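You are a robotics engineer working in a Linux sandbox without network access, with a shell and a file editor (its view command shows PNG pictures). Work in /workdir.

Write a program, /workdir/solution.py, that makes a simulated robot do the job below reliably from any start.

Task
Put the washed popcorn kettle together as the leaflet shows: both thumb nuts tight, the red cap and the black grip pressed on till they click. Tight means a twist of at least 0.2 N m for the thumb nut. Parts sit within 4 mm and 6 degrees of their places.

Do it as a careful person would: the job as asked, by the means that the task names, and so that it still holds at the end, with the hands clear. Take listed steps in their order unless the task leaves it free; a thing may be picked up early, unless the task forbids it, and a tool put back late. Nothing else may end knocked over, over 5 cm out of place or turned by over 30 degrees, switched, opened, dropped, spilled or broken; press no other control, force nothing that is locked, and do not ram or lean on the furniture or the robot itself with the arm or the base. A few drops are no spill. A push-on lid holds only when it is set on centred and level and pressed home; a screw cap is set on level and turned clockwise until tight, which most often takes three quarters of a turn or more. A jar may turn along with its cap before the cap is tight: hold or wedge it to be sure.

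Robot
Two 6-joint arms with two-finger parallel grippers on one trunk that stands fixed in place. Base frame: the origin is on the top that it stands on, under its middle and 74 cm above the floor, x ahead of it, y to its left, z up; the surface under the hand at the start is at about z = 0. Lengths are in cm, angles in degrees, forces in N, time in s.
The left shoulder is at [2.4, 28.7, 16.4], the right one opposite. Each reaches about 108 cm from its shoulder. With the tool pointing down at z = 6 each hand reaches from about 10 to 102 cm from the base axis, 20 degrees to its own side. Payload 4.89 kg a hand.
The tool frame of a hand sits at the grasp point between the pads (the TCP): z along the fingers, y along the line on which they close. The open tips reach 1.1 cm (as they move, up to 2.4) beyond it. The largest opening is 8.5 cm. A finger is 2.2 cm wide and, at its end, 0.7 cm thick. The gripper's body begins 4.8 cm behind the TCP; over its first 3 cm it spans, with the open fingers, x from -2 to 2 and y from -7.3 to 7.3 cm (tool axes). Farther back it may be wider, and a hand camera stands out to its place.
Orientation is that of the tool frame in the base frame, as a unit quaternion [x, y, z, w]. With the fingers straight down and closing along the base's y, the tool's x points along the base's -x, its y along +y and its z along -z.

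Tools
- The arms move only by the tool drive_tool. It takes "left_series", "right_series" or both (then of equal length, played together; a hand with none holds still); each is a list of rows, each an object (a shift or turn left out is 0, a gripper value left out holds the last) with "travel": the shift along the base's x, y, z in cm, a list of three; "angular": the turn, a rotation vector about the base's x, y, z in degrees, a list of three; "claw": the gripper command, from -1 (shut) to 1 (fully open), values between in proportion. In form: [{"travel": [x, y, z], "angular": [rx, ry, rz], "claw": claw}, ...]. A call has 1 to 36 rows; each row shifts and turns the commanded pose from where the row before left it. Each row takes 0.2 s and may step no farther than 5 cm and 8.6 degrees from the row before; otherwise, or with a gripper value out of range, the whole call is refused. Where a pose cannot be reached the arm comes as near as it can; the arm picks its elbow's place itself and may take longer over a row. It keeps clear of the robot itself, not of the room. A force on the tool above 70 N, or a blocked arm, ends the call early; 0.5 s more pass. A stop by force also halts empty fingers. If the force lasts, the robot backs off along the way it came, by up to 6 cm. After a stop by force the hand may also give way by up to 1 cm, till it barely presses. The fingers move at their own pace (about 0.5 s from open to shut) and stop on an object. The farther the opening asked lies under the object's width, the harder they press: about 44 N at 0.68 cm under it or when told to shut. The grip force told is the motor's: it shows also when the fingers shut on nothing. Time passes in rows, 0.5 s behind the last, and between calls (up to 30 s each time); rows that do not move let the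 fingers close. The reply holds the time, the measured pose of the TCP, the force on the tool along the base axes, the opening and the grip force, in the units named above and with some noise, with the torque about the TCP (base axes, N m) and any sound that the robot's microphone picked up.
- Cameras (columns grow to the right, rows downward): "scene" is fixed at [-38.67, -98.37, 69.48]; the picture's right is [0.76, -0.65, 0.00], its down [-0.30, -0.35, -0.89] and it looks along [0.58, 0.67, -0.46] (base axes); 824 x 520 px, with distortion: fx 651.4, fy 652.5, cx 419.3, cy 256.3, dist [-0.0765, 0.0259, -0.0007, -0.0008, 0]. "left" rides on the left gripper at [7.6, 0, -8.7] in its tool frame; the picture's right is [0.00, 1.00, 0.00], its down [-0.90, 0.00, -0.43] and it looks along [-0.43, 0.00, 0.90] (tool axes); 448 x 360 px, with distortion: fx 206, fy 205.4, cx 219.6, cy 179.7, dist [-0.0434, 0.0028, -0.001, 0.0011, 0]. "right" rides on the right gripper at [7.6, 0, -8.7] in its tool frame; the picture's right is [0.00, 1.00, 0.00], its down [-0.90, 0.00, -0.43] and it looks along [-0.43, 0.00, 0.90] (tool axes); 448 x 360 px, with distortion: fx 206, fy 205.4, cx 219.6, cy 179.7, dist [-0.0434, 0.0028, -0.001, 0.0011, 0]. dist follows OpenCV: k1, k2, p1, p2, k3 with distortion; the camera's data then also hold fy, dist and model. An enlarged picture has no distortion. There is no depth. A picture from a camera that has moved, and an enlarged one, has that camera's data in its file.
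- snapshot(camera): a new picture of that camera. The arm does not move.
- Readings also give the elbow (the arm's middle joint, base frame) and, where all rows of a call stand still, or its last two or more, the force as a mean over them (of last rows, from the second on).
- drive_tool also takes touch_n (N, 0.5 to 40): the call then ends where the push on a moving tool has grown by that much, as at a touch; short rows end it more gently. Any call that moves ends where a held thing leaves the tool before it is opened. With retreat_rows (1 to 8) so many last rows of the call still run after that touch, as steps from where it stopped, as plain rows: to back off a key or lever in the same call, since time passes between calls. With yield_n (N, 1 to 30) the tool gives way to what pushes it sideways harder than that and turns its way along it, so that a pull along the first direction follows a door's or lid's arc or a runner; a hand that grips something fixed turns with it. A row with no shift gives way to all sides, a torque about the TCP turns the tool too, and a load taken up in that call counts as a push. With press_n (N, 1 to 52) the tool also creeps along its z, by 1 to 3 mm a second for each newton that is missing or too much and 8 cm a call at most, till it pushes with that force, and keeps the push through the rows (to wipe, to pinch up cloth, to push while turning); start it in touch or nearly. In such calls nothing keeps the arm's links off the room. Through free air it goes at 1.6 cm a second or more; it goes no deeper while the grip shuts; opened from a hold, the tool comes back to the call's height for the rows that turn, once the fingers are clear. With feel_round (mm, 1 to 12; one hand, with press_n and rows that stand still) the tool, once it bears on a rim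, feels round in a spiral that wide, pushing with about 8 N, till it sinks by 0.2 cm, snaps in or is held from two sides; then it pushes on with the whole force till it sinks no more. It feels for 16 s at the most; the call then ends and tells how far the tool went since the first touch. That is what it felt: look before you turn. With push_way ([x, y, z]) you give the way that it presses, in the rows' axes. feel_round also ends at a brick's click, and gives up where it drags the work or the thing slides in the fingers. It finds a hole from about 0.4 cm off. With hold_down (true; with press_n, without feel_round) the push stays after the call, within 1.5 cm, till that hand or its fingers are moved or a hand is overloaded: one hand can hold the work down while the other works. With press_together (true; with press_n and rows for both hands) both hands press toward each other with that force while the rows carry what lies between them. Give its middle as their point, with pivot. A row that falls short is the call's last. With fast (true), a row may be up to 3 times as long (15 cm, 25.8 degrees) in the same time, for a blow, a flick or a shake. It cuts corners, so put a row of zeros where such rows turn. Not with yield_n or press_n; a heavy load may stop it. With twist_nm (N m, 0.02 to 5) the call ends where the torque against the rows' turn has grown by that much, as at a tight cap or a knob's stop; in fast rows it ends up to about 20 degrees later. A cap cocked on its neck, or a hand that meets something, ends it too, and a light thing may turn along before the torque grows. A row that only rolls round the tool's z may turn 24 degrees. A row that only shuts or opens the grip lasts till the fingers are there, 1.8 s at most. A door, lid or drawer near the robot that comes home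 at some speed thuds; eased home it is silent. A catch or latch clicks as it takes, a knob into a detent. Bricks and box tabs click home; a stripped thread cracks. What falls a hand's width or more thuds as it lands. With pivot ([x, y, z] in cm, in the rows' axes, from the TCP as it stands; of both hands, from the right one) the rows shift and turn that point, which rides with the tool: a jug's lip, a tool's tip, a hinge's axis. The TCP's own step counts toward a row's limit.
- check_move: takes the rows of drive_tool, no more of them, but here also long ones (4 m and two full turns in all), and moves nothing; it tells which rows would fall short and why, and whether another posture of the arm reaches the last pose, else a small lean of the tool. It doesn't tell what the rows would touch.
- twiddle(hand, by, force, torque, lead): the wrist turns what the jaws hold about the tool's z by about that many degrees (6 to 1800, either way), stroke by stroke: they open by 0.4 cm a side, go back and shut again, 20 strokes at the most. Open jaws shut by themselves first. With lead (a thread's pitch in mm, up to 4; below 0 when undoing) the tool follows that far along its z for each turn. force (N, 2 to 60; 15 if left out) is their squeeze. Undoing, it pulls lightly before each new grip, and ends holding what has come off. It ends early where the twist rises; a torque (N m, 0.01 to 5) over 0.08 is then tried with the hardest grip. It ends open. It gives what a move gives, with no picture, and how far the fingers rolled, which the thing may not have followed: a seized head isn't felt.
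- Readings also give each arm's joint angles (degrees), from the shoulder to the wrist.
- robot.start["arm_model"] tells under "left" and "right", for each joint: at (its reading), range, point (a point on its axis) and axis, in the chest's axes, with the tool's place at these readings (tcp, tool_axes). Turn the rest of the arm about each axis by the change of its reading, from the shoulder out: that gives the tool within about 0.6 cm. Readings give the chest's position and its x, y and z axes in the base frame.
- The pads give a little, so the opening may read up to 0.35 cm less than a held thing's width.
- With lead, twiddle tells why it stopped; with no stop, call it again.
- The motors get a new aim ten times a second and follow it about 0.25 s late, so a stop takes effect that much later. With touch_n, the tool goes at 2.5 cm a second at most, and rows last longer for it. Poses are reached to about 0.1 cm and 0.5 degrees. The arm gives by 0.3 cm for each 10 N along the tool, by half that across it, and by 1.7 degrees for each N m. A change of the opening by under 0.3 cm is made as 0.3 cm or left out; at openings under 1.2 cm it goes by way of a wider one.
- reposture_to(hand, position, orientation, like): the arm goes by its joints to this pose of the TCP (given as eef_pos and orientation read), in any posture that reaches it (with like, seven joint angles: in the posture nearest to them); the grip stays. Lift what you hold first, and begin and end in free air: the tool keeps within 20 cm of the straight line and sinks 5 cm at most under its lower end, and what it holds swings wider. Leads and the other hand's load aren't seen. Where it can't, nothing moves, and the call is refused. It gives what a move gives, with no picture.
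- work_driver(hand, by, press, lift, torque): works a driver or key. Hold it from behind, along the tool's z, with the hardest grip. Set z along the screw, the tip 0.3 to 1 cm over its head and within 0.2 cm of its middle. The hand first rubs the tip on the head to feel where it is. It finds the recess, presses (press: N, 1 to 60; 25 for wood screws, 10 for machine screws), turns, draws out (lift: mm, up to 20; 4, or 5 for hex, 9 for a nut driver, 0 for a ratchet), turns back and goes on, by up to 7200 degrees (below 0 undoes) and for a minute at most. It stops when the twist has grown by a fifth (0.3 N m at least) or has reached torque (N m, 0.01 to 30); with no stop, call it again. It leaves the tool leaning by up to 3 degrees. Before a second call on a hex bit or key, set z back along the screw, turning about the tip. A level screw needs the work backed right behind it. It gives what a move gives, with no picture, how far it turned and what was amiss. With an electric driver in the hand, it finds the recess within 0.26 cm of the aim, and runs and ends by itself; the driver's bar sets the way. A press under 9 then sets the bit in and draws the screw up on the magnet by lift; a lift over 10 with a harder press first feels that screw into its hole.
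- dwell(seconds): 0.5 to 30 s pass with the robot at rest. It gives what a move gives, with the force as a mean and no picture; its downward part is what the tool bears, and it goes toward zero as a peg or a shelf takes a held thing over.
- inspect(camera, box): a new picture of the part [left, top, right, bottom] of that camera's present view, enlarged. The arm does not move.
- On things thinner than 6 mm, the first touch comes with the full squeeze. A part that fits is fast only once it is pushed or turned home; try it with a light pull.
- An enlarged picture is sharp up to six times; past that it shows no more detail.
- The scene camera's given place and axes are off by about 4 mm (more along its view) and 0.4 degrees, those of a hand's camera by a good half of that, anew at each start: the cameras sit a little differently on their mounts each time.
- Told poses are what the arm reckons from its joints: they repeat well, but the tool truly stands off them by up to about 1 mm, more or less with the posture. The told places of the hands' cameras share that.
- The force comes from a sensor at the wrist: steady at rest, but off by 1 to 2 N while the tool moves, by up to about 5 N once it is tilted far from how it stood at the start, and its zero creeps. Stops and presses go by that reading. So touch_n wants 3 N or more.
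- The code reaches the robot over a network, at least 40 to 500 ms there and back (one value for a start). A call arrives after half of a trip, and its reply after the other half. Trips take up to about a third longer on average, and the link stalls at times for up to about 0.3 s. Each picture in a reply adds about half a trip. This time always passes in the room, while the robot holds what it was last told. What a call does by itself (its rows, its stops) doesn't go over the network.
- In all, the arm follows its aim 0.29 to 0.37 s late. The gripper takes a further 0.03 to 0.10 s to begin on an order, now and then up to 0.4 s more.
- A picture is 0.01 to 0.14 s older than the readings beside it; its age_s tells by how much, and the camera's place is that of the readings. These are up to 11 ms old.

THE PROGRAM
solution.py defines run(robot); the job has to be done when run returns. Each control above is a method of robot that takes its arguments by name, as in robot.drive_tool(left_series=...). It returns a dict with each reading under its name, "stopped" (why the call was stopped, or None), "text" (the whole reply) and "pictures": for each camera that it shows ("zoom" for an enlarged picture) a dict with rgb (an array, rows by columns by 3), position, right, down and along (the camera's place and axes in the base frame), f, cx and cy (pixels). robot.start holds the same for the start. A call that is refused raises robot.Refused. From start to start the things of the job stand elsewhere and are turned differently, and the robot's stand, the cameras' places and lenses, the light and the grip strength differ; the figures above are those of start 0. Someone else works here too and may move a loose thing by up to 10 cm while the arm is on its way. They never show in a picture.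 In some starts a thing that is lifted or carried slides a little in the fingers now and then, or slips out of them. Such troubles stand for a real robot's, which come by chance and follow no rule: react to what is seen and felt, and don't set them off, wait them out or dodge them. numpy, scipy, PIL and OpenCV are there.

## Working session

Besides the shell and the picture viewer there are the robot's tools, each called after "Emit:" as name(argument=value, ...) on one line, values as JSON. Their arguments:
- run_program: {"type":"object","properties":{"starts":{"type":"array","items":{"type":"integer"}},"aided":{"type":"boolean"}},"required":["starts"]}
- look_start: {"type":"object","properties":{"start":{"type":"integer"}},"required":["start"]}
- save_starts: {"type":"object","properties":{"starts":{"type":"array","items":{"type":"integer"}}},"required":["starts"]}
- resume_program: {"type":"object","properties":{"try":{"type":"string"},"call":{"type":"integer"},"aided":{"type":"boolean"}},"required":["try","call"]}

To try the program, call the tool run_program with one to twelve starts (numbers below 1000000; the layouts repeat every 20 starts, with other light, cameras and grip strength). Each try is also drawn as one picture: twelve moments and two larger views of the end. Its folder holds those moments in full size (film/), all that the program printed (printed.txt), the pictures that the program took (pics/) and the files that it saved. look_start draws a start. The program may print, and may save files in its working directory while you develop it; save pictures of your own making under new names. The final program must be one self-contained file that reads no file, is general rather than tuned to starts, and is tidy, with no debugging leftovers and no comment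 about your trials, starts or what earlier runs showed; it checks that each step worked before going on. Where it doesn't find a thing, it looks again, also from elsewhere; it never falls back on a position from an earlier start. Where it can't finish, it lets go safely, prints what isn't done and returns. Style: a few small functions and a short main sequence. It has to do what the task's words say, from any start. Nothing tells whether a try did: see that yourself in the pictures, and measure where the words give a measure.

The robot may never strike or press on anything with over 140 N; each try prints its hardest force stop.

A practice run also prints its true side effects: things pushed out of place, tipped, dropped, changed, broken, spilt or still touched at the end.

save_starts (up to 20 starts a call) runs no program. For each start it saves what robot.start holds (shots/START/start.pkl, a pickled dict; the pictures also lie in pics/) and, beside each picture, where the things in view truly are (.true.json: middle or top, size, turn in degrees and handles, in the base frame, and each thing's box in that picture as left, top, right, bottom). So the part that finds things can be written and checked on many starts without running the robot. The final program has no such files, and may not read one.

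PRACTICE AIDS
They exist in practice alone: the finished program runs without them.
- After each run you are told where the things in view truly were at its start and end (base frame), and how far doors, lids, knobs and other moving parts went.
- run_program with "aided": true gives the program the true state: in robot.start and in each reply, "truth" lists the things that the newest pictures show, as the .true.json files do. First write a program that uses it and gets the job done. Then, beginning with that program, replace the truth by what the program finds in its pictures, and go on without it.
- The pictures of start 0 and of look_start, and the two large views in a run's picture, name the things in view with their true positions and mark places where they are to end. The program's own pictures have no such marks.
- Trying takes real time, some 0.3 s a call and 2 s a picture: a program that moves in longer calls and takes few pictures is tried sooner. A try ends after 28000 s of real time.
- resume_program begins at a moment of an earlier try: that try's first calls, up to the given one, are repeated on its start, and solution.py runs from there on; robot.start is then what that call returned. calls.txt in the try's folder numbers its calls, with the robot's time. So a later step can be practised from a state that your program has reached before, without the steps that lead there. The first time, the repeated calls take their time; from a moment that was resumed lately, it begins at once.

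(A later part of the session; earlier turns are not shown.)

```bash
cd /workdir && sed -n 1,520p solution.py
```

```text
"""Puts the popcorn kettle together in the leaflet's order.

The hands' cameras find each thing by its colour and fit its outline to enlarged pictures. Each part is then taken,
checked in the fingers, lowered onto its seat by feel and checked there. The nuts are turned till the twist rises;
the grip and the cap are pressed till they click. The steps and the main sequence are at the end of the file.
"""
from contextlib import suppress
from dataclasses import dataclass
from itertools import chain, islice, product, tee

import cv2
import numpy as np
from numpy.linalg import inv, norm
from scipy.sparse.csgraph import dijkstra
from scipy.spatial import cKDTree
from scipy.spatial.transform import Rotation

UP = np.array([0.0, 0.0, 1.0])
SIX_WAYS = np.vstack([np.eye(3), -np.eye(3)])
STILL = (np.zeros(3), np.zeros(3))
RANDOM = np.random.default_rng()


class Trouble(Exception):
    """A step did not work out."""


class NoWay(Trouble):
    """An arm can't get somewhere; it has not moved."""


# ---------------------------------------------------------------- poses (4 x 4, cm and degrees)

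def pose(place=(0, 0, 0), turn=(0, 0, 0)):
    result = np.eye(4)
    result[:3, :3] = Rotation.from_rotvec(turn, degrees=True).as_matrix()
    result[:3, 3] = place
    return result


def flat(x=0.0, y=0.0, z=0.0, yaw=0.0):
    return pose((x, y, z), (0, 0, yaw))


def pointing(place, yaw=0.0, tilt=0.0):
    """A tool pose with the fingers down; a positive tilt raises the camera's side of the hand."""
    return flat(*place, yaw) @ pose(turn=(0, 180 + tilt, 0))


def shifted(frame, shift):
    return pose(shift) @ frame


def raised(frame, height):
    return flat(z=height) @ frame


def backed(tool, distance):
    return tool @ flat(z=-distance)


def apply(frame, points):
    return np.asarray(points, float) @ frame[:3, :3].T + frame[:3, 3]


def yaw_of(frame):
    return np.degrees(np.arctan2(frame[1, 0], frame[0, 0]))


def tilt_of(frame):
    return np.degrees(np.arccos(np.clip(frame[2, 2], -1, 1)))


def wrap(angle, period=360):
    return (angle + period / 2) % period - period / 2


def step_between(a, b):
    """The shift and the turn, along the base's axes, that take pose a to pose b."""
    return b[:3, 3] - a[:3, 3], Rotation.from_matrix(b[:3, :3] @ a[:3, :3].T).as_rotvec(degrees=True)


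def stepped(frame, shift, turn):
    """The pose after a shift and a turn about its own origin, both along the base's axes."""
    return pose(frame[:3, 3] + shift, turn) @ pose(-frame[:3, 3]) @ frame


def apart(a, b):
    return norm(a[:2, 3] - b[:2, 3])


# ---------------------------------------------------------------- the right arm's build (the left is its mirror image)

SHOULDER = np.array([6.0, -42.0, 16.4])
UPPER_ARM, FOREARM, OFFSET, WRIST, HAND = 42.5, 39.25, 13.4, 10.0, 24.2
JOINT_RANGE = np.array([[-170, -95, 3, -66, 7, -175], [170, 112, 165, 273, 170, 175]])
JOINT_STEP = np.array([1.5, 1.5, 2, 3, 3, 4])       # turns that move the hand by about equal amounts
FULL_OPENING = 8.52


def dot(a, b):
    return (a * b).sum(-1, keepdims=True)


def joints_for(tools):
    """The joint angles for each tool pose; NaN where the arm is too short."""
    x, z, wrist = tools[:, :3, 0], tools[:, :3, 2], tools[:, :3, 3] - HAND * tools[:, :3, 2] - SHOULDER
    with np.errstate(invalid="ignore"):
        pan = np.arctan2(wrist[:, 1:2], wrist[:, :1]) - np.arcsin(OFFSET / norm(wrist[:, :2], axis=1, keepdims=True))
        ahead = np.hstack([np.cos(pan), np.sin(pan), 0 * pan])
        dip = np.arctan2(-dot(z, ahead), -z[:, 2:])
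        link = np.cos(dip) * ahead - np.sin(dip) * UP
        out, high = dot(wrist - WRIST * link, ahead), (wrist - WRIST * link)[:, 2:]
        elbow = np.arccos((out ** 2 + high ** 2 - UPPER_ARM ** 2 - FOREARM ** 2) / (2 * UPPER_ARM * FOREARM))
        lift = np.arctan2(out, high) - np.arctan2(FOREARM * np.sin(elbow), UPPER_ARM + FOREARM * np.cos(elbow))
        swing, roll = np.arccos(dot(z, np.cross(UP, ahead))), np.arctan2(-dot(x, np.cross(z, link)), -dot(x, link))
    middle = JOINT_RANGE.mean(0)
    return wrap(np.degrees(np.hstack([pan, lift, elbow, lift + elbow - dip, swing, roll])) - middle) + middle


def in_range(joints, margin):
    return ((joints > JOINT_RANGE[0] + margin) & (joints < JOINT_RANGE[1] - margin)).all(-1)


def linkage(joints):
    """For each posture: the tool's pose, and the arm as balls (x, y, z, radius): upper arm, forearm and wrist."""
    pan, lift, elbow, bend, swing, roll = np.radians(joints).T[..., None]
    ahead = np.hstack([np.cos(pan), np.sin(pan), 0 * pan])
    side, dip = np.cross(UP, ahead), lift + elbow - bend
    a = SHOULDER + 0 * ahead
    b = a + UPPER_ARM * (np.sin(lift) * ahead + np.cos(lift) * UP)
    c = b + FOREARM * (np.sin(lift + elbow) * ahead + np.cos(lift + elbow) * UP)
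    link = np.cos(dip) * ahead - np.sin(dip) * UP
    d = c + OFFSET * side + WRIST * link
    z = np.cos(swing) * side - np.sin(swing) * (np.sin(dip) * ahead + np.cos(dip) * UP)
    x = -np.cos(roll) * link - np.sin(roll) * np.cross(z, link)
    tools = np.tile(np.eye(4), (len(joints), 1, 1))
    tools[:, :3] = np.stack([x, np.cross(z, x), z, d + HAND * z], -1)
    links = [[(a - 16 * UP, a - 14 * UP, 7.5, 2), (a - 10 * UP, a + 2 * UP, 6, 4), (a + 8 * side, a + 15.8 * side, 6, 3),
              (a + 13.8 * side, b + 13.8 * side, 5, 10)],
             [(b + 2.7 * side, b + 14.7 * side, 5.5, 3), (b + 0.7 * side, c + 0.7 * side, 4, 9)],
             [(c - 2 * side, c + 12.7 * side, 4.2, 5), (d - 12 * link, d + link, 4.2, 4), (d - 2 * z, d + 7 * z, 4.2, 3)]]
    balls = [np.concatenate([np.insert(np.linspace(p, q, n, axis=1), 3, radius, axis=2) for p, q, radius, n in group], 1)
             for group in links]
    return tools, balls


def fingertip(opening):
    """How far the fingertips reach beyond the tool point."""
    return np.sqrt(5.75 ** 2 - (opening / 2 - 0.56) ** 2) - 3.3


def hand_balls(opening):
    """The hand as balls in the tool's frame, each with the free space that it should keep."""
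    half, tip = opening / 2, fingertip(opening)
    finger = [(x, half + out, tip - back, radius, 0.3) for x in (-0.6, 0.6)
              for out, back, radius in ((0.4, 0.45, 0.5), (0.45, 1.4, 0.55), (0.6, 2.4, 0.7))]
    finger += [(0, half + 1.0, tip - 3.7, 1.4, 0.5), (0, half + 1.9, tip - 5.2, 1.5, 0.8), (0, half / 2 + 3.6, -7.5, 1.8, 1)]
    body = [(0, 0, -9, 4, 1.5), (0, 0, -13, 4, 1.5), (8.3, 0, -9.9, 2, 1.5), (5.5, 0, -11.5, 1.8, 1.5), (-4.1, 0, -10.2, 2.6, 1.5)]
    return np.vstack([finger, np.multiply(finger, (1, -1, 1, 1, 1)), body])


def gap_between(balls, others):
    """For each ball of each posture: the distance to the nearest of the other balls."""
    return (norm(balls[:, :, None, :3] - others[:, None, :, :3], axis=-1) - others[:, None, :, 3]).min(2) - balls[..., 3]


def finger_blocks(opening):
    """The corners of the blocks that the fingers fill, in the tool's frame."""
    half, tip = opening / 2, fingertip(opening)
    spans = [((-1.2, 1.2), (half - 0.08, half + 0.95), (tip - 4, tip - 0.15)),
             ((-1.45, 1.45), (half + 0.5, half + 1.7), (tip - 6, tip - 2.2)),
             ((-2.05, 2.05), (half + 0.1, half + 3.3), (-7.5, tip - 4.2)), ((-2.1, 2.1), (0, 4), (-7.5, -4.7))]
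    return [np.array([(x, side * y, z) for x in xs for y in ys for z in zs]) for xs, ys, zs in spans for side in (1, -1)]


# ---------------------------------------------------------------- pictures

WOOD, GREY, BRASS, RED = range(4)


def ramp(value, zero, one):
    return np.clip((value - zero) / (one - zero), 0, 1)


def chroma_of(rgb):
    """For each pixel: how warm its colour is (red over blue), and how much it leans to green."""
    r, g, b = np.log(cv2.GaussianBlur(rgb.astype(np.float32), (0, 0), 0.6) + 4).transpose(2, 0, 1)
    return np.dstack([r - b, 2 * g - r - b])


def wood_in(rgb):
    """The chroma of the warmer part of a picture of the table."""
    chroma = chroma_of(rgb[:len(rgb) // 2]).reshape(-1, 2)
    return np.median(chroma[chroma[:, 0] > np.percentile(chroma[:, 0], 95) - 0.25], 0)


def tints_of(chroma):
    """From the chroma less the table's: how much each pixel looks like wood, a colourless thing, brass and red plastic."""
    warmth, green = chroma[..., 0], chroma[..., 1]
    brass, red = ramp(green, 0.1, 0.24) * ramp(warmth, -0.6, -0.4), ramp(green, -0.2, -0.4)
    grey = ramp(warmth, -0.22, -0.45) * (1 - brass - red)
    return np.dstack([1 - grey - brass - red, grey, brass, red]).astype(np.float32)


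def sample(image, uv):
    count = uv.size // 2
    table = np.zeros((count // 256 + 1, 256, 2), np.float32)
    table.reshape(-1, 2)[:count] = np.clip(uv.reshape(-1, 2), -9, 9999)
    values = cv2.remap(image, table, None, cv2.INTER_LINEAR).reshape(-1, *image.shape[2:])
    return values[:count].reshape(uv.shape[:-1] + image.shape[2:])


def told_pose(camera):
    return np.vstack([np.column_stack([camera[key] for key in ("right", "down", "along", "position")]), (0, 0, 0, 1)])


class Picture:
    """A picture with its camera's pose, its edges and tints, and the part of it that nothing hides."""

    def __init__(self, data, camera, wood):
        self.data, self.pose = data, camera
        smooth = cv2.GaussianBlur(data["rgb"].astype(np.float32), (0, 0), 1.0)
        gx, gy = (cv2.Sobel(smooth, cv2.CV_32F, dx, 1 - dx, scale=1 / 8) for dx in (1, 0))
        gx, gy = (np.dstack([g.mean(2), 1.5 * (g[..., 0] - g[..., 2]), g[..., 0] - g[..., 1]]) for g in (gx, gy))
        edges = np.dstack([(gx * gx - gy * gy).sum(2), 2 * (gx * gy).sum(2), (gx * gx + gy * gy).sum(2)])
        self.edges = edges / max(np.median(edges[..., 2]), 0.2)     # in units of the grain
        self.chroma = chroma_of(data["rgb"]) - wood
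        self.tints = tints_of(self.chroma)
        self.clear = np.ones(smooth.shape[:2], np.float32)

    def hide(self, points):
        """Leave out what lies behind the hull of these points."""
        uv = self.project(points)
        uv = uv[np.abs(uv).max(1) < 2e4]
        if len(uv) > 2:
            cv2.fillConvexPoly(self.clear, cv2.convexHull(uv.astype(np.int32)), 0)

    def project(self, points, nudge=np.eye(4)):
        local = apply(inv(self.pose @ nudge), points)
        x, y = (local[..., i] / np.maximum(local[..., 2], 1e-3) for i in (0, 1))
        data = self.data
        if "dist" in data:
            k1, k2, p1, p2, k3 = data["dist"]
            r = np.minimum(x * x + y * y, 4)
            x, y = x * k + 2 * p1 * x * y + p2 * (r + 2 * x * x), y * k + p1 * (r + 2 * y * y) + 2 * p2 * x * y
        return np.stack([data["cx"] + data["f"] * x, data["cy"] + data.get("fy", data["f"]) * y], -1)

    def tint_at(self, tint, points, unseen):
        uv = self.project(points)
        shown = sample(self.clear, uv)
        return sample(self.tints, uv)[..., tint] * shown + unseen * (1 - shown)

    def pixels_per_cm(self, point):
        return self.data["f"] / max(apply(inv(self.pose), point)[2], 1.0)


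# ---------------------------------------------------------------- outlines (lists of short strokes) and fitting them

def ring(radius, z, at=(0, 0), span=(0, 360)):
    angle = np.radians(np.linspace(*span, int(np.clip(radius * 40, 36, 90)), endpoint=False))
    out = np.column_stack([np.cos(angle), np.sin(angle), 0 * angle])
    points = np.array([*at, z]) + radius * out
    return np.stack([points, points + 0.01 * np.cross(UP, out)], 1)


def line(start, end, spacing=0.15):
    start, way = np.array(start, float), np.subtract(end, start)
    points = start + np.linspace(0.08, 0.92, int(np.clip(norm(way) / spacing, 4, 40)))[:, None] * way
    return np.stack([points, points + 0.01 * way / norm(way)], 1)


def loop(corners, spacing=0.15):
    return np.vstack([line(a, b, spacing) for a, b in zip(corners, np.roll(corners, 1, 0))])


def turned(eye, profile, at=(0, 0)):
    """The outline, seen from the eye, of a round thing whose profile (radius, height) runs out, up and back in."""
    profile, sight = np.array(profile, float), eye[:2] - at
    faces = np.diff(profile, axis=0)[:, ::-1] * (1, -1)
    faces /= norm(faces, axis=1, keepdims=True)
    strokes = [np.zeros((0, 2, 3))]
    for i, (radius, z) in enumerate(profile):
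        beside = faces[max(i - 1, 0):i + 1]
        sharp = beside[0] @ beside[1] < 0.85 if len(beside) == 2 else beside[0, 0] == 0
        if radius and sharp:
            rim = ring(radius, z, at)
            across = (rim[:, 0, :2] - at) @ sight / radius - radius
            strokes.append(rim[(beside[:, :1] * across + beside[:, 1:] * (eye[2] - z) > 0.1 * norm(eye - (*at, z))).any(0)])
    for (out, up), low, high in zip(faces, profile, profile[1:]):
        graze = (low[0] - up / max(out, 1e-6) * (eye[2] - low[1])) / max(norm(sight), 1e-6)
        if abs(graze) < 0.95 and high[1] - low[1] > 0.3 and norm(sight) > 0.15 * abs(eye[2] - high[1]):
            for angle in np.arctan2(sight[1], sight[0]) + np.arccos(graze) * np.array([1, -1]):
                strokes.append(line(*[(at[0] + r * np.cos(angle), at[1] + r * np.sin(angle), z) for r, z in (low, high)]))
    return np.vstack(strokes)


class Trace:
    """The strokes of an outline that one picture shows, with their normals in the picture."""

    def __init__(self, picture, outline, frame):
        strokes = np.vstack(outline(apply(inv(frame), picture.pose[:3, 3])))
        uv = picture.project(apply(frame, strokes))
        shown = sample(picture.clear, uv[:, 0]) > 0.99
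        along = uv[shown, 1] - uv[shown, 0]
        self.picture, self.points, self.uv, self.share = picture, strokes[shown, 0], uv[shown, 0], shown.mean()
        self.normal = along[:, ::-1] * [1, -1] / np.maximum(norm(along, axis=1, keepdims=True), 1e-9)
        self.scale = picture.pixels_per_cm(apply(frame, self.points.mean(0))) if shown.any() else 1.0

    def offset(self, frame, nudge=np.eye(4)):
        return ((self.picture.project(apply(frame, self.points), nudge) - self.uv) * self.normal).sum(1)

    def across(self, edges, uv):
        """How much more the colour changes across each stroke than along it, at that stroke's row of pixels."""
        edges, (nx, ny) = sample(edges, uv), self.normal.T[..., None]
        return np.maximum((nx * nx - ny * ny) * edges[..., 0] + 2 * nx * ny * edges[..., 1], 0)

    def nearest_edges(self, blur):
        """For each stroke: how far along its normal (pixels) the picture has an edge, and how surely."""
        steps = np.arange(-np.ceil(3 * blur) - 1, np.ceil(3 * blur) + 2)
        strength = np.sqrt(self.across(self.picture.edges, self.uv[:, None] + steps[:, None] * self.normal[:, None]))
        before, here, after = strength[:, :-2], strength[:, 1:-1], strength[:, 2:]
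        peak = (here > before) & (here >= after)
        where = steps[1:-1] + peak * 0.5 * (after - before) / np.maximum(2 * here - before - after, 1e-6)
        weight = peak * here ** 4 / (here ** 4 + 36) * np.exp(-0.5 * (where / blur) ** 2)
        return (weight ** 2 * where).sum(1) / ((weight ** 2).sum(1) + 1e-9), weight.max(1)


def slide(outline, picture, frames, reach, step, axes=((1, 0, 0), (0, 1, 0))):
    """Of these poses, each shifted within reach along two axes, the one that lays the outline best on the edges."""
    marks = np.arange(-reach, reach + step / 2, step)
    shifts = np.stack(np.meshgrid(marks, marks), -1).reshape(-1, 2) @ np.array(axes, float)
    traces = [Trace(picture, outline, frame) for frame in frames]
    edges = cv2.GaussianBlur(picture.edges / (picture.edges[..., 2:] + 8), (0, 0), max(0.35 * step * traces[0].scale, 0.3))
    support = np.array([trace.across(edges, picture.project(apply(frame, trace.points)[:, None] + shifts)).sum(0)
                        / (len(trace.points) + 20) for frame, trace in zip(frames, traces)])
    frame, shift = np.unravel_index(support.argmax(), support.shape)
    return shifted(frames[frame], shifts[shift])


def lens_change(values):
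    """A camera's correction: three shifts, three turns and a change of focal length in per cent."""
    return pose(values[:3], values[3:6]) @ np.diag([1, 1, 1 + values[6] / 100, 1])


def fit(outline, pictures, frame, play, blurs=(0.12, 0.06, 0.025), camera_play=np.zeros(7)):
    """Move a pose, within its play (three shifts, three turns), till its outline lies on the pictures' edges.

    With camera_play the pictures' camera is corrected too. Returns the pose and the share of the outline found.
    """
    play = np.concatenate([play, camera_play]).astype(float)
    free = np.flatnonzero(play)
    moved, found = np.zeros(13), 0.0
    for blur in np.repeat(blurs, 3):
        traces = [trace for trace in (Trace(picture, outline, frame) for picture in pictures) if len(trace.points) > 3]
        if not traces:
            return frame, 0.0
        matrix, target, sure = np.diag(play[free] ** -2), -moved[free] * play[free] ** -2, []
        nudges = [(stepped(frame, p[:3], p[3:6]), lens_change(p[6:])) for p in np.eye(13)[free] * 0.01]
        for trace in traces:
            width = max(blur * trace.scale, 1.2)
            where, weight = trace.nearest_edges(width)
            slope = np.column_stack([trace.offset(*nudged) / 0.01 for nudged in nudges])
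            matrix += (slope.T * weight) @ slope / (2 * width) ** 2
            target += (slope.T * weight) @ where / (2 * width) ** 2
            sure.append(weight)
        step = np.zeros(13)
        step[free] = np.linalg.solve(matrix, target)
        moved += step
        frame = stepped(frame, step[:3], step[3:6])
        for picture in pictures:
            picture.pose = picture.pose @ lens_change(step[6:])
        found = np.mean(np.concatenate(sure) > 0.3)
    return frame, found


# ---------------------------------------------------------------- the parts (frames: on the axis, at the foot, z up)

def drum(radius, low, high, at=(0, 0)):
    """Points on an upright cylinder's wall."""
    return np.vstack([ring(radius, z, at)[::1 if radius > 3 else 3, 0] for z in np.linspace(low, high, int(high - low) + 2)])


def block(low, high, step=0.8):
    return np.stack(np.meshgrid(*[np.linspace(a, b, int((b - a) / step) + 2) for a, b in zip(low, high)]), -1).reshape(-1, 3)


def oblong(x, y, z):
    return [(x, y, z), (x, -y, z), (-x, -y, z), (-x, y, z)]


def post(eye, radius, top, length, at=(0, 0)):
    return np.vstack([ring(radius - 0.11, top, at), turned(eye, [(radius, top - length), (radius, top - 0.15)], at)])


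def sight_radius(strokes, eye, height):
    """How far from the axis the line of sight to each stroke passes this height."""
    points = strokes[:, 0]
    return norm((points + (eye - points) * ((height - points[:, 2:]) / (eye[2] - points[:, 2:])))[:, :2], axis=1)


def within_wall(strokes, eye, radius, rim):
    return strokes[sight_radius(strokes, eye, rim) < radius]


def shell_marks(eye):
    """The rings on the shell's floor and its three posts."""
    floor = np.vstack([ring(radius + side, 2.21) for radius in (2.35, 4.35, 6.35) for side in (-0.125, 0.125)])
    return [within_wall(floor, eye, 8.1, 7), post(eye, 0.4, PEG_TOP, 1.8, PEG), *[post(eye, 0.3, STUD_TOP, 2.5, at) for at in STUDS]]


def shell_outline(eye):
    ears = [line((x, 8.5 * side, 9), (x, 11.4 * side, 9), 0.07) for x in (-1.2, 1.2) for side in (1, -1)]
    return [*shell_marks(eye), *ears, *[line((-8.8, y, 6.5), (-14, y, 6.5), 0.07) for y in (-1.1, 1.1)]]


def leaflet_outline(eye):
    return [apply(BOARD, strokes) for strokes in (line((0, -21, 0), (0, 21, 0)), *[line((0, y, 0), (0, y, 18)) for y in (-21, 21)])]


def pot_outline(eye):
    return [ring(8.0, 8.2), ring(7.7, 8.2), within_wall(post(eye, 0.4, 2.6, 1.8), eye, 7.6, 8.2)]


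def stirrer_outline(eye):
    frames = [pose((0, 0, 0.33), (0, 0, yaw)) @ pose(turn=(0, 90, 0)) for yaw in (0, 90, 180, 270)]
    end = line((0, -0.12, 6.86), (0, 0.12, 6.86), 0.015)
    rods = np.vstack([apply(frame, [*turned(apply(inv(frame), eye), [(0.12, 1.2), (0.12, 6.86)]), *end]) for frame in frames])
    sights = np.linspace(rods[:, 0], eye, 60)
    behind_shaft = ((norm(sights[..., :2], axis=2) < 0.5) & (sights[..., 2] < 12.5)).any(0)
    return [turned(eye, [(0.4, 3.6), (0.4, 9.7)]), turned(eye, [(0.9, 0.7), (0.9, 3.0), (0.4, 3.2)]), rods[~behind_shaft]]


def shaft_outline(eye):
    """The square top of the stirrer's shaft."""
    corners = np.array(oblong(0.28, 0.28, 12.45))
    seen = [corner for corner in corners if (corner[:2] * (eye - corner)[:2] > 0).any()]
    return [loop(corners, 0.04), loop(oblong(0.16, 0.16, 12.6), 0.04), *[line(corner, corner - 1.1 * UP) for corner in seen]]


def bar_outline(eye):
    return [loop(oblong(1.5, 11.8, 0.5)), ring(0.47, 0.5), *[ring(0.36, 0.5, at) for at in STUDS]]


def lid_outline(eye):
    return [ring(8.2, 0.85, span=(-77, 78)), *[line((x, -7.9, 1.45), (x, 7.9, 1.45)) for x in (1.62, 1.84)],
            turned(eye, [(1.0, 1.6), (1.08, 2.65), (0.8, 3), (0, 3)], KNOB)]


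def gear_outline(eye):
    face, mouth = (0.92, 1.6) if eye[2] > 0.46 else (0, 0)
    teeth = [apply(flat(yaw=15 * tooth + yaw), (radius, 0, face))
             for tooth in range(24) for radius, yaw in ((2.24, 0), (2.61, 3.5), (2.61, 11.5))]
    hub = [turned(eye, [(1.1, 0.92), (1.1, 1.6), (0, 1.6)])] if face else []
    return [loop(teeth, 1)[::2], *hub, loop(oblong(0.3, 0.3, mouth), 0.03)]


def nut_outline(eye):
    boss = turned(eye, [(0.35, 0), (0.68, 0), (0.68, 0.58)])
    shown = (eye[2] < 0.58) | (sight_radius(boss, eye, 0.58) > 1.4)
    return [turned(eye, [(0, 0.58), (1.275, 0.58), (1.275, 1.5), (0.35, 1.5)]), boss[shown]]


def lathed(*profile):
    return lambda eye: [turned(eye, profile)]


def grasps(width, low, tilts=range(-45, 46, 15), yaws=range(0, 360, 15), at=(0, 0), depth=0.0, reach=0.8):
    """Tool poses in a part's frame, with the pads on either side of an upright axis and down to the height low.

    With a depth the fingertips go that far past the axis; else a tilted pad's low corner is brought nearer to it by reach.
    """
    result = []
    for tilt in tilts:
        lean = np.sin(np.radians(tilt))
        aside = 0 if depth else reach * lean
        height = low + (depth * np.cos(np.radians(tilt)) if depth else (1.1 - abs(aside)) * abs(lean))
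        result += [pointing((*at, height), yaw, tilt) @ flat(aside, 0, depth - fingertip(width)) for yaw in yaws]
    return np.array(result)


def all_round(width, low, height, tilts=range(-45, 61, 15)):
    """Grasps of a small round part from above and from below, with those by which it can be laid on its side and stood up."""
    slanted = grasps(width, 0.12, [tilt for tilt in tilts if abs(tilt) == 45], reach=min(width - 1.8, 0.8))
    upper = np.vstack([grasps(width, low, tilts), slanted])
    return np.vstack([upper, lying(height, 180) @ upper, grasps(width, 1.25, (90, -90), depth=min(width / 2 - 0.3, 1.2))])


def lying(height, angle=90):
    return pose((0, 0, height), (0, -angle, 0))


@dataclass(eq=False)
class Kind:
    name: str
    outline: object                 # its strokes as seen from an eye, in its own frame
    pieces: list                    # points on its surface, for each convex piece of it
    level: float = 0.0              # the height at which its shape shows from above
    period: int = 0                 # it looks the same after this turn (0: it is round)
    width: float = 0.0              # between the pads
    grasps: np.ndarray = None
    tint: int = GREY
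    rests: tuple = (np.eye(4),)     # the ways in which it can lie on a level top, from the usual one to the worst
    sway: float = 180.0             # how far it may be turned from facing the robot
    sure: float = 0.5               # the share of its outline that a close look must find
    shown: float = 0.5              # the share of its outline that a look should have in view

    def __post_init__(self):
        self.cloud = np.vstack(self.pieces)
        self.size = np.ptp(self.cloud, axis=0).max()


@dataclass(eq=False)
class Thing:
    kind: Kind
    pose: np.ndarray = None         # None while it is not found
    home: np.ndarray = None         # where it last lay on the table
```

```bash
cd /workdir && sed -n 520,1000p solution.py
```

```text
STUDS, STUD_TOP, PEG, PEG_TOP, KNOB = ((0, 10.4), (0, -10.4)), 12.32, (-13.0, 0), 9.03, (4.8, 0)
NUT_HOME, PITCH = 11.1, 0.1         # the height of the crossbar's top, and the studs' thread
STAND = np.vstack([drum(4.5, 0, 8), block((-12, -2.8, 8.5), (7, 2.8, 10.5)),
                   apply(pose((0, 0, 10), (0, -13, 0)), drum(3.2, 0, 88)[::7])])
BOARD = pose((-9.65, 0, 0), (0, 25, 0))
SHELL = Kind("shell", shell_outline,
             [drum(8.8, 0, 7), block((-14.3, -1.2, 5.7), (-8.5, 1.2, 6.5)), drum(0.4, 6.5, PEG_TOP, PEG),
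              *[block((-1.2, y - 1.7, 6.5), (1.2, y + 1.7, 9)) for y in (-10, 10)],
              *[drum(0.3, 9, STUD_TOP, at) for at in STUDS]], 7, 360)
LEAFLET = Kind("leaflet", leaflet_outline, [apply(BOARD, block((0, -21, 0), (0, 21, 29.2), 1.2))], 0, 360, sway=30, shown=1)
REST = Kind("wooden rest", None,
            [block((-0.5, -7, 0), (0.5, 7, 0.5)), *[block((-3.5, y - 0.5, 0), (3.5, y + 0.5, 1.4)) for y in (-7, 7)]])
STUD = Kind("stud", lambda eye: [post(eye, 0.3, STUD_TOP, 1.1)], [drum(0.3, 11.2, STUD_TOP)], sure=0.7)
HANDLE_PEG = Kind("peg", lambda eye: [post(eye, 0.4, PEG_TOP, 1.8)], [drum(0.4, 7.2, PEG_TOP)], sure=0.7)
SHAFT = Kind("shaft", shaft_outline, [drum(0.4, 11.5, 12.6)], period=90, sure=0.7)
POT = Kind("inner pot", pot_outline, [drum(8, 0, 8.2)], 8.2, 0, 0.3,
           np.vstack([flat(yaw=yaw) @ grasps(0.3, 6, (0,), (90, -90), (7.85, 0), 1) for yaw in range(0, 360, 15)]))
STIRRER = Kind("stirrer", stirrer_outline,
               [drum(0.4, 0, 12.5)[::5], *[block((-x, -y, 0.3), (x, y, 0.3), 0.4) for x, y in ((6.8, 0), (0, 6.8))]],
               0.3, 90, 0.8, grasps(0.8, 7.6, depth=1.2))
SPACER = Kind("spacer", lathed((0.35, 0.04), (0.9, 0.04), (0.9, 1.55), (0.35, 1.55)), [drum(0.9, 0, 1.6)],
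              1, 0, 1.8, all_round(1.8, 0.25, 1.6), GREY, (np.eye(4), lying(0.9)))
BAR = Kind("crossbar", bar_outline, [block((-1.5, -11.8, 0), (1.5, 11.8, 0.5))], 0.5, 180, 3.0,
           np.vstack([grasps(3, -0.5, (-20, 0, 20), (90, -90), depth=0.75),
                      *[grasps(3, 0.1, (-20, 0, 20), (90, -90), (0, y)) for y in (0, 5, -5)]]),
           GREY, (flat(z=1.4), np.eye(4)))
NUT = Kind("thumb nut", nut_outline, [drum(0.68, 0, 0), drum(1.28, 0.58, 1.5)], 1, 0, 2.6, all_round(2.6, 0.4, 1.5),
           BRASS, (np.eye(4), lying(0.47, 43), lying(1.28), lying(1.5, 180)))
LID = Kind("half lid", lid_outline,
           [np.vstack([ring(8.2, 0.7, span=(-78, 80))[::2, 0], block((1.7, -7.9, 0.6), (1.7, 7.9, 1.4))]), drum(1.1, 1, 3, KNOB)],
           0.9, 360, 2.15, grasps(2.15, 1.5, at=KNOB))
BUSH = Kind("shaft bush", lathed((0.46, 0.04), (0.89, 0.04), (0.89, 1.36), (0.46, 1.36)), [drum(0.9, 0, 1.4)],
            0.7, 0, 1.8, all_round(1.8, 0.25, 1.4), BRASS, (np.eye(4), lying(0.9)))
GEAR = Kind("drive gear", gear_outline, [drum(2.6, 0, 0.9), drum(1.1, 1, 1.6)], 0.7, 90, 5.1,
            all_round(5.1, 0.1, 0.92, range(-15, 61, 15)), GREY, (np.eye(4), lying(2.6), lying(1.6, 180)))
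GRIP = Kind("black grip", lathed((0.45, 0), (1.06, 0), (1.09, 2.35), (1.38, 5), (1.28, 6.6), (0.78, 7), (0, 7)), [drum(1.3, 0, 7)],
            4, 0, 2.75, grasps(2.75, 4.7, (*range(-90, -15, 15), *range(90, 140, 15)), (-15, 0, 15, 165, 180, 195), depth=0.45),
            GREY, (lying(1.08, 86.4), flat(yaw=180) @ lying(1.08, 86.4)))
CAP = Kind("red cap", lathed((0.4, 0), (1, 0), (1, 1.51), (0.8, 1.7), (0, 1.7)), [drum(1, 0, 1.7)],
           0.9, 0, 2.0, all_round(2, 0.3, 1.7), RED, (np.eye(4), lying(1), lying(1.7, 180)))


# ---------------------------------------------------------------- finding things in a picture

TABLE = ((-6, -76), (76, 66))       # the part of the top that is searched
LEVEL = (0.2, 0.2, 0, 0, 0, 3)      # the play of a resting thing's pose
FREE = (0.3, 0.3, 0.3, 3, 3, 3)     # and that of a held or leaning one


def middle_of(kind, frame):
    points = apply(frame, kind.cloud)
    return (points.min(0) + points.max(0)) / 2


def lowest(kind, frame):
    return apply(frame, kind.cloud)[:, 2].min()


def centred(kind, rest):
    return shifted(rest, -middle_of(kind, rest) * (1, 1, 0))


def turns_freely(kind, frame):
    """Whether a turn about the vertical leaves the thing as it is."""
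    return not kind.period and abs(frame[2, 2]) > 0.99


def grid(area, step):
    return np.stack(np.meshgrid(*[np.arange(*span, step) for span in np.transpose(area)], 0, indexing="ij"), -1)[:, :, 0]


def stencil(shape, whole, step):
    """A filter that gives the mean within a level shape, less the mean on the free table just round it."""
    size, band = int(np.abs(whole).max() / step) + 7, 1.4 / step
    within = np.zeros((2 * size + 1, 2 * size + 1), np.float32)
    shrink = 1 - np.minimum(0.3 / np.maximum(norm(shape, axis=1, keepdims=True), 0.1), 1)
    for share in (1, 0.8, 0.6, 0.4):
        within[tuple(np.round(shape * shrink * share / step + size).astype(int).T)] = 1
    hulls = [cv2.convexHull(np.round(points[:, ::-1] / step + size).astype(np.int32)) for points in (shape, whole)]
    near, away = [cv2.distanceTransform(cv2.fillConvexPoly(np.ones(within.shape, np.uint8), hull, 0), cv2.DIST_L2, 5) for hull in hulls]
    around = (away > 0.4 * band) & (near <= band)
    return within / within.sum() - around / around.sum(dtype=np.float32)


def guesses(kind, picture):
    """Spots on the table (level poses) where the picture has the kind's tint in its shape, best first."""
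    rest = centred(kind, kind.rests[0])
    points, level = apply(rest, kind.cloud), apply(rest, (0, 0, kind.level))[2]
    size = norm(points[:, :2], axis=1).max()
    step = np.clip(size / 25, 0.25, 0.7)
    places = grid(TABLE, step)
    tinted = picture.tint_at(kind.tint, places + level * UP, 0.4)
    sway = 0.5 if turns_freely(kind, rest) else min(kind.sway, (kind.period or 360) / 2)
    yaws = np.arange(-sway, sway, np.clip(np.degrees(2.5 * step / size), 5, 20))
    shapes = [apply(flat(yaw=yaw), points)[:, :2] for yaw in yaws]
    near_level = np.abs(points[:, 2] - level) < 2.2
    scores = np.array([cv2.filter2D(tinted, -1, stencil(shape[near_level], shape, step)) for shape in shapes])
    yaws, scores = yaws[scores.argmax(0)], scores.max(0)
    while scores.max() > 0.5:
        spot = np.unravel_index(scores.argmax(), scores.shape)
        yield flat(*places[spot], yaws[spot])
        scores[norm(places - places[spot], axis=2) < size + 0.5] = 0


def refine(kind, picture, frame, reach, sway):
    """Fit a resting thing's pose within this reach and sway; also tells what share of its outline is seen."""
    middle = middle_of(kind, frame)
    size = norm(apply(frame, kind.cloud)[:, :2] - middle[:2], axis=1).max()
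    step = max(1.5 / picture.pixels_per_cm(middle), reach / 14)
    turn = 1e-6 if turns_freely(kind, frame) else 12 if size > 3 else min(sway, (kind.period or 360) / 2)
    turns = np.arange(0, turn, min(np.degrees(2 * step / size), 3 if kind.period else 8))
    starts = [flat(*middle, yaw) @ pose(-middle) @ frame for yaw in np.unique([turns, -turns])]
    rough = slide(kind.outline, picture, starts, reach, step)
    frame, found = fit(kind.outline, [picture], rough, (0.3, 0.3, 0, 0, 0, 6), np.geomspace(min(step, size / 10), 0.025, 3))
    return frame, found * min(Trace(picture, kind.outline, frame).share / kind.shown, 1)


def identify(kind, picture, spot, reach, expected=()):
    """In which of its ways a thing lies at about this spot: its pose, and the share of its outline that is seen."""
    fits = [refine(kind, picture, frame, reach, 45) for frame in expected]
    if len(kind.rests) > len(fits):
        fits += [refine(kind, picture, spot @ centred(kind, rest), reach, 180) for rest in kind.rests]
    evidence = [(found - 0.5) * len(Trace(picture, kind.outline, frame).points) for frame, found in fits]
    return fits[np.argmax([1.2 * evidence[0], *evidence[1:]])]


def is_aslant(kind, picture, frame):
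    """Whether a thing's outline fits the picture clearly better if it may rise and tilt from this pose."""
    frame, found = fit(kind.outline, [picture], frame, LEVEL)
    tilted, share = fit(kind.outline, [picture], frame, FREE)
    rise = (apply(tilted, kind.cloud) - apply(frame, kind.cloud))[:, 2].max()
    return share > max(found * (1.12 if rise > 0.38 else 1.45), 0.5)


def table_edge(picture):
    """How far the table's warm colour reaches to the left."""
    places = grid(((10, 35), (50, 80)), 0.5)
    warmth = np.median(sample(picture.chroma, picture.project(places))[..., 0], 0)
    return places[0, np.gradient(warmth).argmin(), 1]


# ---------------------------------------------------------------- free space

class Space:
    """The free space of an arm at some opening, with a load (points in the tool's frame) and its partner at some pose."""

    def __init__(self, arm, opening, partner_tool, ignore=(), load=()):
        self.arm, room, partner = arm, arm.room, arm.partner
        things = [thing for thing in room.things if thing.pose is not None and thing is not arm.part and thing not in ignore]
        self.obstacles = cKDTree(np.vstack([STAND] + [apply(thing.pose, thing.kind.cloud) for thing in things]))
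        self.partner = np.concatenate(partner.balls(partner.joints([partner_tool]), hand_balls(FULL_OPENING)), 1)
        self.hand = np.vstack([hand_balls(opening), *[(*point, 0.1, 3.5) for point in load]])

    def gaps(self, joints):
        """For each posture the free space round each ball of the arm, and how much of it each ball should have."""
        upper, fore, wrist, hand = self.arm.balls(joints, self.hand)
        balls = np.concatenate([upper[:, 6:], fore, wrist, hand], 1)
        x, y, z, radius = balls.transpose(2, 0, 1)
        nearest = self.obstacles.query(balls[..., :3], distance_upper_bound=10)[0]
        free = np.min([nearest, z + 0.4, self.arm.room.wall - y, np.maximum(TABLE[1][0] - x, z - 25)], 0) - radius
        outer, own = wrist.shape[1] + len(self.hand), len(self.hand)
        need = np.concatenate([np.full(free.shape[1] - own, 2.5), self.hand[:, 4]])
        upper[:, :2, 3] -= 1.5      # the robot keeps its distance from itself, but less from an arm's own foot
        inner = gap_between(balls, self.partner)
        inner[:, -outer:] = np.minimum(inner[:, -outer:], gap_between(balls[:, -outer:], upper))
        inner[:, -own:] = np.minimum(inner[:, -own:], gap_between(hand, fore) + 1.5)
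        return np.minimum(free, need + (inner - 5.2) * np.where(inner > 5.2, 1, need / 4)), need


def strain(arm, stages, opening, ignore=()):
    """For each of a set of tool poses, given at several stages: a cost of crowding and awkwardness; inf if it won't do."""
    joints = np.array([arm.joints(tools) for tools in stages])
    space, cost = Space(arm, opening, arm.partner.park, ignore), np.full(joints.shape[1], np.inf)
    fine = in_range(joints, 5).all(0)
    crowding = np.max([1 - np.divide(*space.gaps(stage[fine])).min(1) for stage in joints], 0).clip(0)
    off_middle = np.abs(joints[0, fine] - JOINT_RANGE.mean(0)) / np.ptp(JOINT_RANGE, axis=0) * 2
    cost[fine] = np.where(crowding < 0.85, crowding, np.inf) + 0.1 * (off_middle ** 4).sum(1) + 0.004 * np.abs(joints[0, fine, 0])
    return cost + lean(stages[0])


def lean(tools):
    return 0.4 * np.arccos(np.clip(-tools[:, 2, 2], -1, 1)) ** 2


def leg(a, b):
    """Postures on the straight line from a to b, close enough together to be checked."""
    return np.linspace(a, b, int(np.abs((b - a) / JOINT_STEP).max()) + 2)


def ways(arm, goal, caution):
    """Ways to the goal as lists of tool poses, shortest first; only near their ends may they be as tight as those are."""
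    cloud = arm.part.kind.cloud if arm.part else ()
    space = Space(arm, arm.opening, arm.partner.tool, load=apply(arm.hold, cloud[::len(cloud) // 50 + 1]) if arm.part else ())
    ends = np.array([arm.aim, goal])
    beside = [shifted(end, apply(flat(yaw=yaw), (by, 0, by))) for end in ends for yaw in range(0, 360, 60) for by in (5, 12)]
    above = [lift(end, by) for end in ends for lift in (raised, backed) for by in (4, 8, 14, 22)]
    stops = arm.joints([*ends, arm.park, *above, *beside])
    if np.isnan(stops[0]).any() or not in_range(stops[1], 1):
        return
    at_ends, need = space.gaps(stops[:2])

    def is_free(joints):
        tools = arm.tools(joints)
        away = norm(tools[:, None, :3, 3] - ends[:, :3, 3], axis=2, keepdims=True)
        allowed = np.minimum((at_ends - 0.2 + 0.1 * caution * away).min(1), caution * np.maximum(need, 2))
        return (space.gaps(joints)[0] >= allowed).all(1) & (tools[:, 2, 3] > ends[:, 2, 3].min() - 4)

    stops = np.vstack([stops[:2], stops[2:][in_range(stops[2:], 4)]])
    mixes = np.einsum("ijk,ijl->ik", RANDOM.choice(stops, (400, 2)), RANDOM.dirichlet((0.5, 0.5), 400)[..., None])
    stops = np.vstack([stops, np.clip(mixes + RANDOM.normal(0, 9 * JOINT_STEP, (400, 6)), *(JOINT_RANGE + [[10], [-10]]))])
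    stops = np.vstack([stops[:2], stops[2:][is_free(stops[2:])]])
    lengths, checked = norm((stops[:, None] - stops) / JOINT_STEP, axis=2) + 5, set()
    while len(checked) < 500:
        total, before = dijkstra(lengths, indices=1, return_predecessors=True)
        if np.isinf(total[0]):
            return
        legs = [(0, before[0])]
        while legs[-1][1] != 1:
            legs.append((legs[-1][1], before[legs[-1][1]]))
        for i, j in sorted(set(legs) - checked):
            checked.add((i, j))
            if not is_free(leg(stops[i], stops[j])).all():
                lengths[i, j] = lengths[j, i] = np.inf
                break
        else:
            yield [*arm.tools(np.vstack([leg(stops[i], stops[j])[::-2][::-1] for i, j in legs])[:-1]), goal]
            lengths[tuple(np.transpose(legs)[::-1])] += 100


# ---------------------------------------------------------------- an arm

HOVER = 7.0                         # how far a hand stays back to look before it goes in
PARKS = {"right": pointing((38, -62, 46)), "left": pointing((42, 36, 46), -20)}


class Arm:
    """One arm with its readings, its load and its camera."""

    def __init__(self, room, side):
        self.room, self.side, self.park = room, side, PARKS[side]
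        self.mirror = np.diag([1, -1 if side == "left" else 1, 1, 1])
        self.bias = np.eye(4)       # correction of the arm's told poses
        self.mount = np.eye(4)      # correction of its camera's place in the hand
        self.wood = np.zeros(2)     # the table's chroma in its last wide picture
        self.part = None            # the thing in the hand
        self.hold = None            # its pose in the tool's frame
        self.seen = None            # the same, as the camera alone would have it
        self.read(room.robot.start)
        self.aim, self.lens = self.tool, room.robot.start["pictures"][side]
        self.lens_mount = inv(self.tool) @ told_pose(self.lens)

    @property
    def partner(self):
        return next(arm for arm in self.room.arms if arm is not self)

    @property
    def parked(self):
        return norm(step_between(self.tool, self.park)[0]) < 2

    def joints(self, tools):
        return joints_for(self.mirror @ np.array(tools) @ self.mirror)

    def tools(self, joints):
        return self.mirror @ linkage(joints)[0] @ self.mirror

    def balls(self, joints, hand):
        """Upper arm, forearm, wrist and hand as balls in the base frame."""
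        tools, links = linkage(joints)
        tools = self.mirror @ tools @ self.mirror
        places = hand[:, :3] @ tools[:, :3, :3].transpose(0, 2, 1) + tools[:, None, :3, 3]
        return [link @ self.mirror for link in links] + [np.insert(places, 3, hand[:, 3], axis=2)]

    def read(self, reply):
        place, turn = reply[f"{self.side}_eef_pos"], Rotation.from_quat(reply[f"{self.side}_orientation"])
        self.tool, self.opening = self.bias @ pose(place, turn.as_rotvec(degrees=True)), reply[f"{self.side}_width"]
        self.room.heard += reply.get("heard") or ""
        return reply["stopped"]

    def series(self, steps):
        rows = [{"travel": list(map(float, shift)), "angular": list(map(float, turn))} for shift, turn in steps]
        return {f"{self.side}_series": rows}

    def drive(self, steps, **options):
        """Play rows, each a shift and a turn; tells why they were stopped, if they were."""
        return self.read(self.room.robot.drive_tool(**self.series(steps), **options))

    def move(self, *stops, pace=4.5, **options):
        """Go in straight lines through these tool poses, at so many cm a row; tells whether it got there."""
        steps = []
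        for a, b in zip((self.aim,) + stops, stops):
            shift, turn = step_between(a, b)
            count = int(np.ceil(max(norm(shift) / pace, norm(turn) / 8.4, 0.01)))
            steps += [(shift / count, turn / count)] * count
        stopped = any(self.drive(steps[first:first + 36], **options) for first in range(0, len(steps), 36))
        arrived = not stopped and norm(step_between(self.tool, stops[-1])[0]) < 1.5
        self.aim = stops[-1] if arrived else self.tool
        return arrived

    def settle(self, goal):
        """Go to a near pose and take out what the arm is still off by."""
        self.move(goal, goal, pace=1.5)
        for _ in range(3):
            shift, turn = step_between(self.tool, goal)
            if norm(shift) > 1 or (norm(shift) < 0.05 and norm(turn) < 0.6):
                break
            self.drive([(shift, turn * (0.6 < norm(turn) < 5)), STILL])

    def back_off(self, pace=1.5):
        """Draw back along the fingers; in free air the measured pose is the aimed one again."""
        self.aim = self.tool
        self.move(backed(self.aim, HOVER), backed(self.aim, HOVER), pace=pace)
        self.aim = self.tool

    def can_reach(self, *stops):
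        rows = self.series(map(step_between, (self.aim,) + stops, stops))
        return "every row is in reach" in self.room.robot.check_move(**rows)["text"]

    def travel(self, goal, *then):
        """Go to the goal clear of everything, and only if the arm could go on from there through the further poses."""
        if goal is not self.park and not self.partner.parked:
            self.partner.travel(self.partner.park)
        for way in chain(islice(ways(self, goal, 1), 3), islice(ways(self, goal, 0.5), 1)):
            if self.can_reach(*way[:-1:len(way) // 28 + 1], goal, *then):
                if not self.move(*way):
                    raise Trouble(f"the {self.side} arm was stopped on its way")
                return
        raise NoWay(f"the {self.side} arm has no free way")

    def jaws(self, opening):
        claw = float(np.clip(2 * opening / FULL_OPENING - 1, -1, 1))
        self.read(self.room.robot.drive_tool(**{f"{self.side}_series": [{"claw": claw}]}))

    def in_view(self, points):
        """Where the camera has these points (pixels, without distortion) and how far off."""
        seen = apply(inv(self.tool @ self.lens_mount @ self.mount), points)
        return self.lens["f"] * seen[:, :2] / np.maximum(seen[:, 2:], 1) + (self.lens["cx"], self.lens["cy"]), seen[:, 2]

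    def picture(self, around=None):
        """A picture from the hand's camera: the whole view, or enlarged round these points."""
        if around is None:
            data = self.room.robot.snapshot(camera=self.side)["pictures"][self.side]
            self.wood = wood_in(data["rgb"])
        else:
            uv, size = self.in_view(around)[0], np.array(self.lens["rgb"].shape[1::-1])
            half = size / 2 * np.clip(1.1 * (np.ptp(uv, axis=0) / size).max(), 1 / 6, 1)
            middle = np.clip((uv.min(0) + uv.max(0)) / 2, half, size - half)
            box = [int(round(edge)) for edge in (*(middle - half), *(middle + half))]
            data = self.room.robot.inspect(camera=self.side, box=box)["pictures"]["zoom"]
        picture = Picture(data, self.bias @ told_pose(data) @ self.mount, self.wood)
        for corners in finger_blocks(self.opening):
            picture.hide(apply(self.tool, corners))
        return picture


class Room:
    """The robot and what it knows of its table."""

    def __init__(self, robot):
        self.robot, self.things, self.heard = robot, [], ""
        self.wall = 57.0            # as near as it can be to the left arm, till it is seen
        self.arms = [Arm(self, side) for side in ("right", "left")]

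    def expect(self, *kinds):
        self.things += [Thing(kind) for kind in kinds]
        return self.things[-len(kinds):]


# ---------------------------------------------------------------- going to things and looking at them

OVERVIEWS = [("right", pointing((56, -42, 40), 0, 25)), ("right", pointing((42, -16, 36), 0, 25)),
             ("left", pointing((56, 14, 36), 0, 25)), ("left", pointing((44, 36, 38), 0, 25)),
             ("left", pointing((38, 28, 24), 0, 50)), ("right", pointing((38, -28, 24), 0, 50)),
             ("left", pointing((42, 16, 36), 0, 25)), ("left", pointing((30, 0, 26), 0, 45)),
             ("right", pointing((36, -8, 26), 25, 50)), ("right", pointing((40, -48, 28), 0, 35)),
             ("right", pointing((30, -66, 28), -30, 50)), ("right", pointing((50, -20, 32), 90, 25))]


def choices(room, tools, opening, ignore=(), extra=0, usable=lambda arm, tool: True):
    """Arms with one of these tool poses that they are free to go into and out of; best first, and no two alike."""
    stages = [tools, backed(tools, HOVER / 2), backed(tools, HOVER), raised(tools, 2)]
    costs = np.array([strain(arm, stages, opening, ignore) + extra + 0.1 * arm.parked for arm in room.arms])
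    while np.isfinite(costs).any():
        side, index = np.unravel_index(costs.argmin(), costs.shape)
        costs[side, index] = np.inf
        if usable(room.arms[side], tools[index]):
            turns = Rotation.from_matrix(tools[:, :3, :3] @ tools[index, :3, :3].T).magnitude()
            costs[side] += np.where(turns > np.radians(28), 0.1, np.inf)
            yield room.arms[side], tools[index]


def visits(options, opening):
    """Go to hover before each of these options (an arm, a tool pose, ...) that there is a way to; first those with leeway."""
    for leeway, these in zip((0.7, 0), tee(islice(options, 12))):
        for option in these:
            arm, tool = option[:2]
            with suppress(NoWay):
                if abs(arm.opening - opening) > 0.3:
                    arm.jaws(opening)
                arm.travel(backed(tool, HOVER), *[shifted(tool, leeway * way) for way in SIX_WAYS])
                yield option


def approach(options, opening):
    for visit in visits(options, opening):
        return visit
    raise Trouble("no hand gets to it")


def widened(frame, points, margin):
    return np.vstack([apply(frame, points) + margin * way for way in SIX_WAYS])


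def on_table(thing):
    return lowest(thing.kind, thing.pose) < 1.8


def look_closely(arm, thing):
    """Correct a resting thing's pose from an enlarged picture; gives that picture if the thing was there."""
    kind, picture = thing.kind, arm.picture(widened(thing.pose, thing.kind.cloud, 1))
    if on_table(thing):
        frame, found = identify(kind, picture, flat(*middle_of(kind, thing.pose)[:2], 0, yaw_of(thing.pose)), 0.8, [thing.pose])
    else:
        frame, found = refine(kind, picture, thing.pose, 0.8, 45)
    if found <= kind.sure and not (kind.width > 2 and found > 0.35 and is_aslant(kind, picture, frame)):
        return None
    thing.pose = frame
    return picture


def vantages(room, thing):
    """Arms with a close view of a thing: first those that have one already, then each time from a further side."""
    middle, top = middle_of(thing.kind, thing.pose), apply(thing.pose, thing.kind.cloud)[:, 2].max()
    for arm in room.arms:
        (uv,), (depth,) = arm.in_view([middle])
        if 8 < depth < 28 and (np.abs(uv - (220, 130)) < (150, 100)).all():
            yield arm
    tools = np.array([pointing((*middle[:2], top + 4), yaw, 10) for yaw in range(0, 360, 30)])
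    yield from (arm for arm, _ in islice(visits(choices(room, tools, 6), 6), 3))


def sight(room, thing):
    """Look closely at a thing till it is seen; gives the picture that shows it, if any."""
    return next(filter(None, (look_closely(arm, thing) for arm in vantages(room, thing))), None)


def unclaimed(room, picture):
    """The picture without the robot's feet and the things that are known already."""
    for radius, at in ((4.5, (0, 0)), (7, SHOULDER[:2]), (7, SHOULDER[:2] * (1, -1))):
        picture.hide(drum(radius, 0, 12, at))
    for thing in room.things:
        for piece in thing.kind.pieces if thing.pose is not None and thing.kind.outline else ():
            picture.hide(widened(thing.pose, piece, 0.2))
    return picture


def spot(arm, picture, thing, sure):
    """Seek a thing in a wide picture, and make sure of it and of how it lies in an enlarged one."""
    kind = thing.kind
    for guess in islice(guesses(kind, unclaimed(arm.room, picture)), 3):
        enlarged = unclaimed(arm.room, arm.picture(widened(guess @ centred(kind, kind.rests[0]), kind.cloud, 2)))
        frame, found = identify(kind, enlarged, guess, max(1.2, np.ptp(kind.cloud) / 6.5))
        if found > sure:
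            thing.pose = thing.home = frame
            return


def find(room, things, views=OVERVIEWS):
    """Look over the table from one view after another till all these things are found; a second round is less strict."""
    for sure, (side, tool) in product((0.65, 0.45), views):
        with suppress(NoWay):
            arm = next(arm for arm in room.arms if arm.side == side)
            arm.jaws(FULL_OPENING)
            arm.travel(tool)
            picture = arm.picture()
            for thing in things:
                if thing.pose is None:
                    spot(arm, picture, thing, sure)
        if all(thing.pose is not None for thing in things):
            return
    raise Trouble("not found: " + ", ".join(thing.kind.name for thing in things if thing.pose is None))
```

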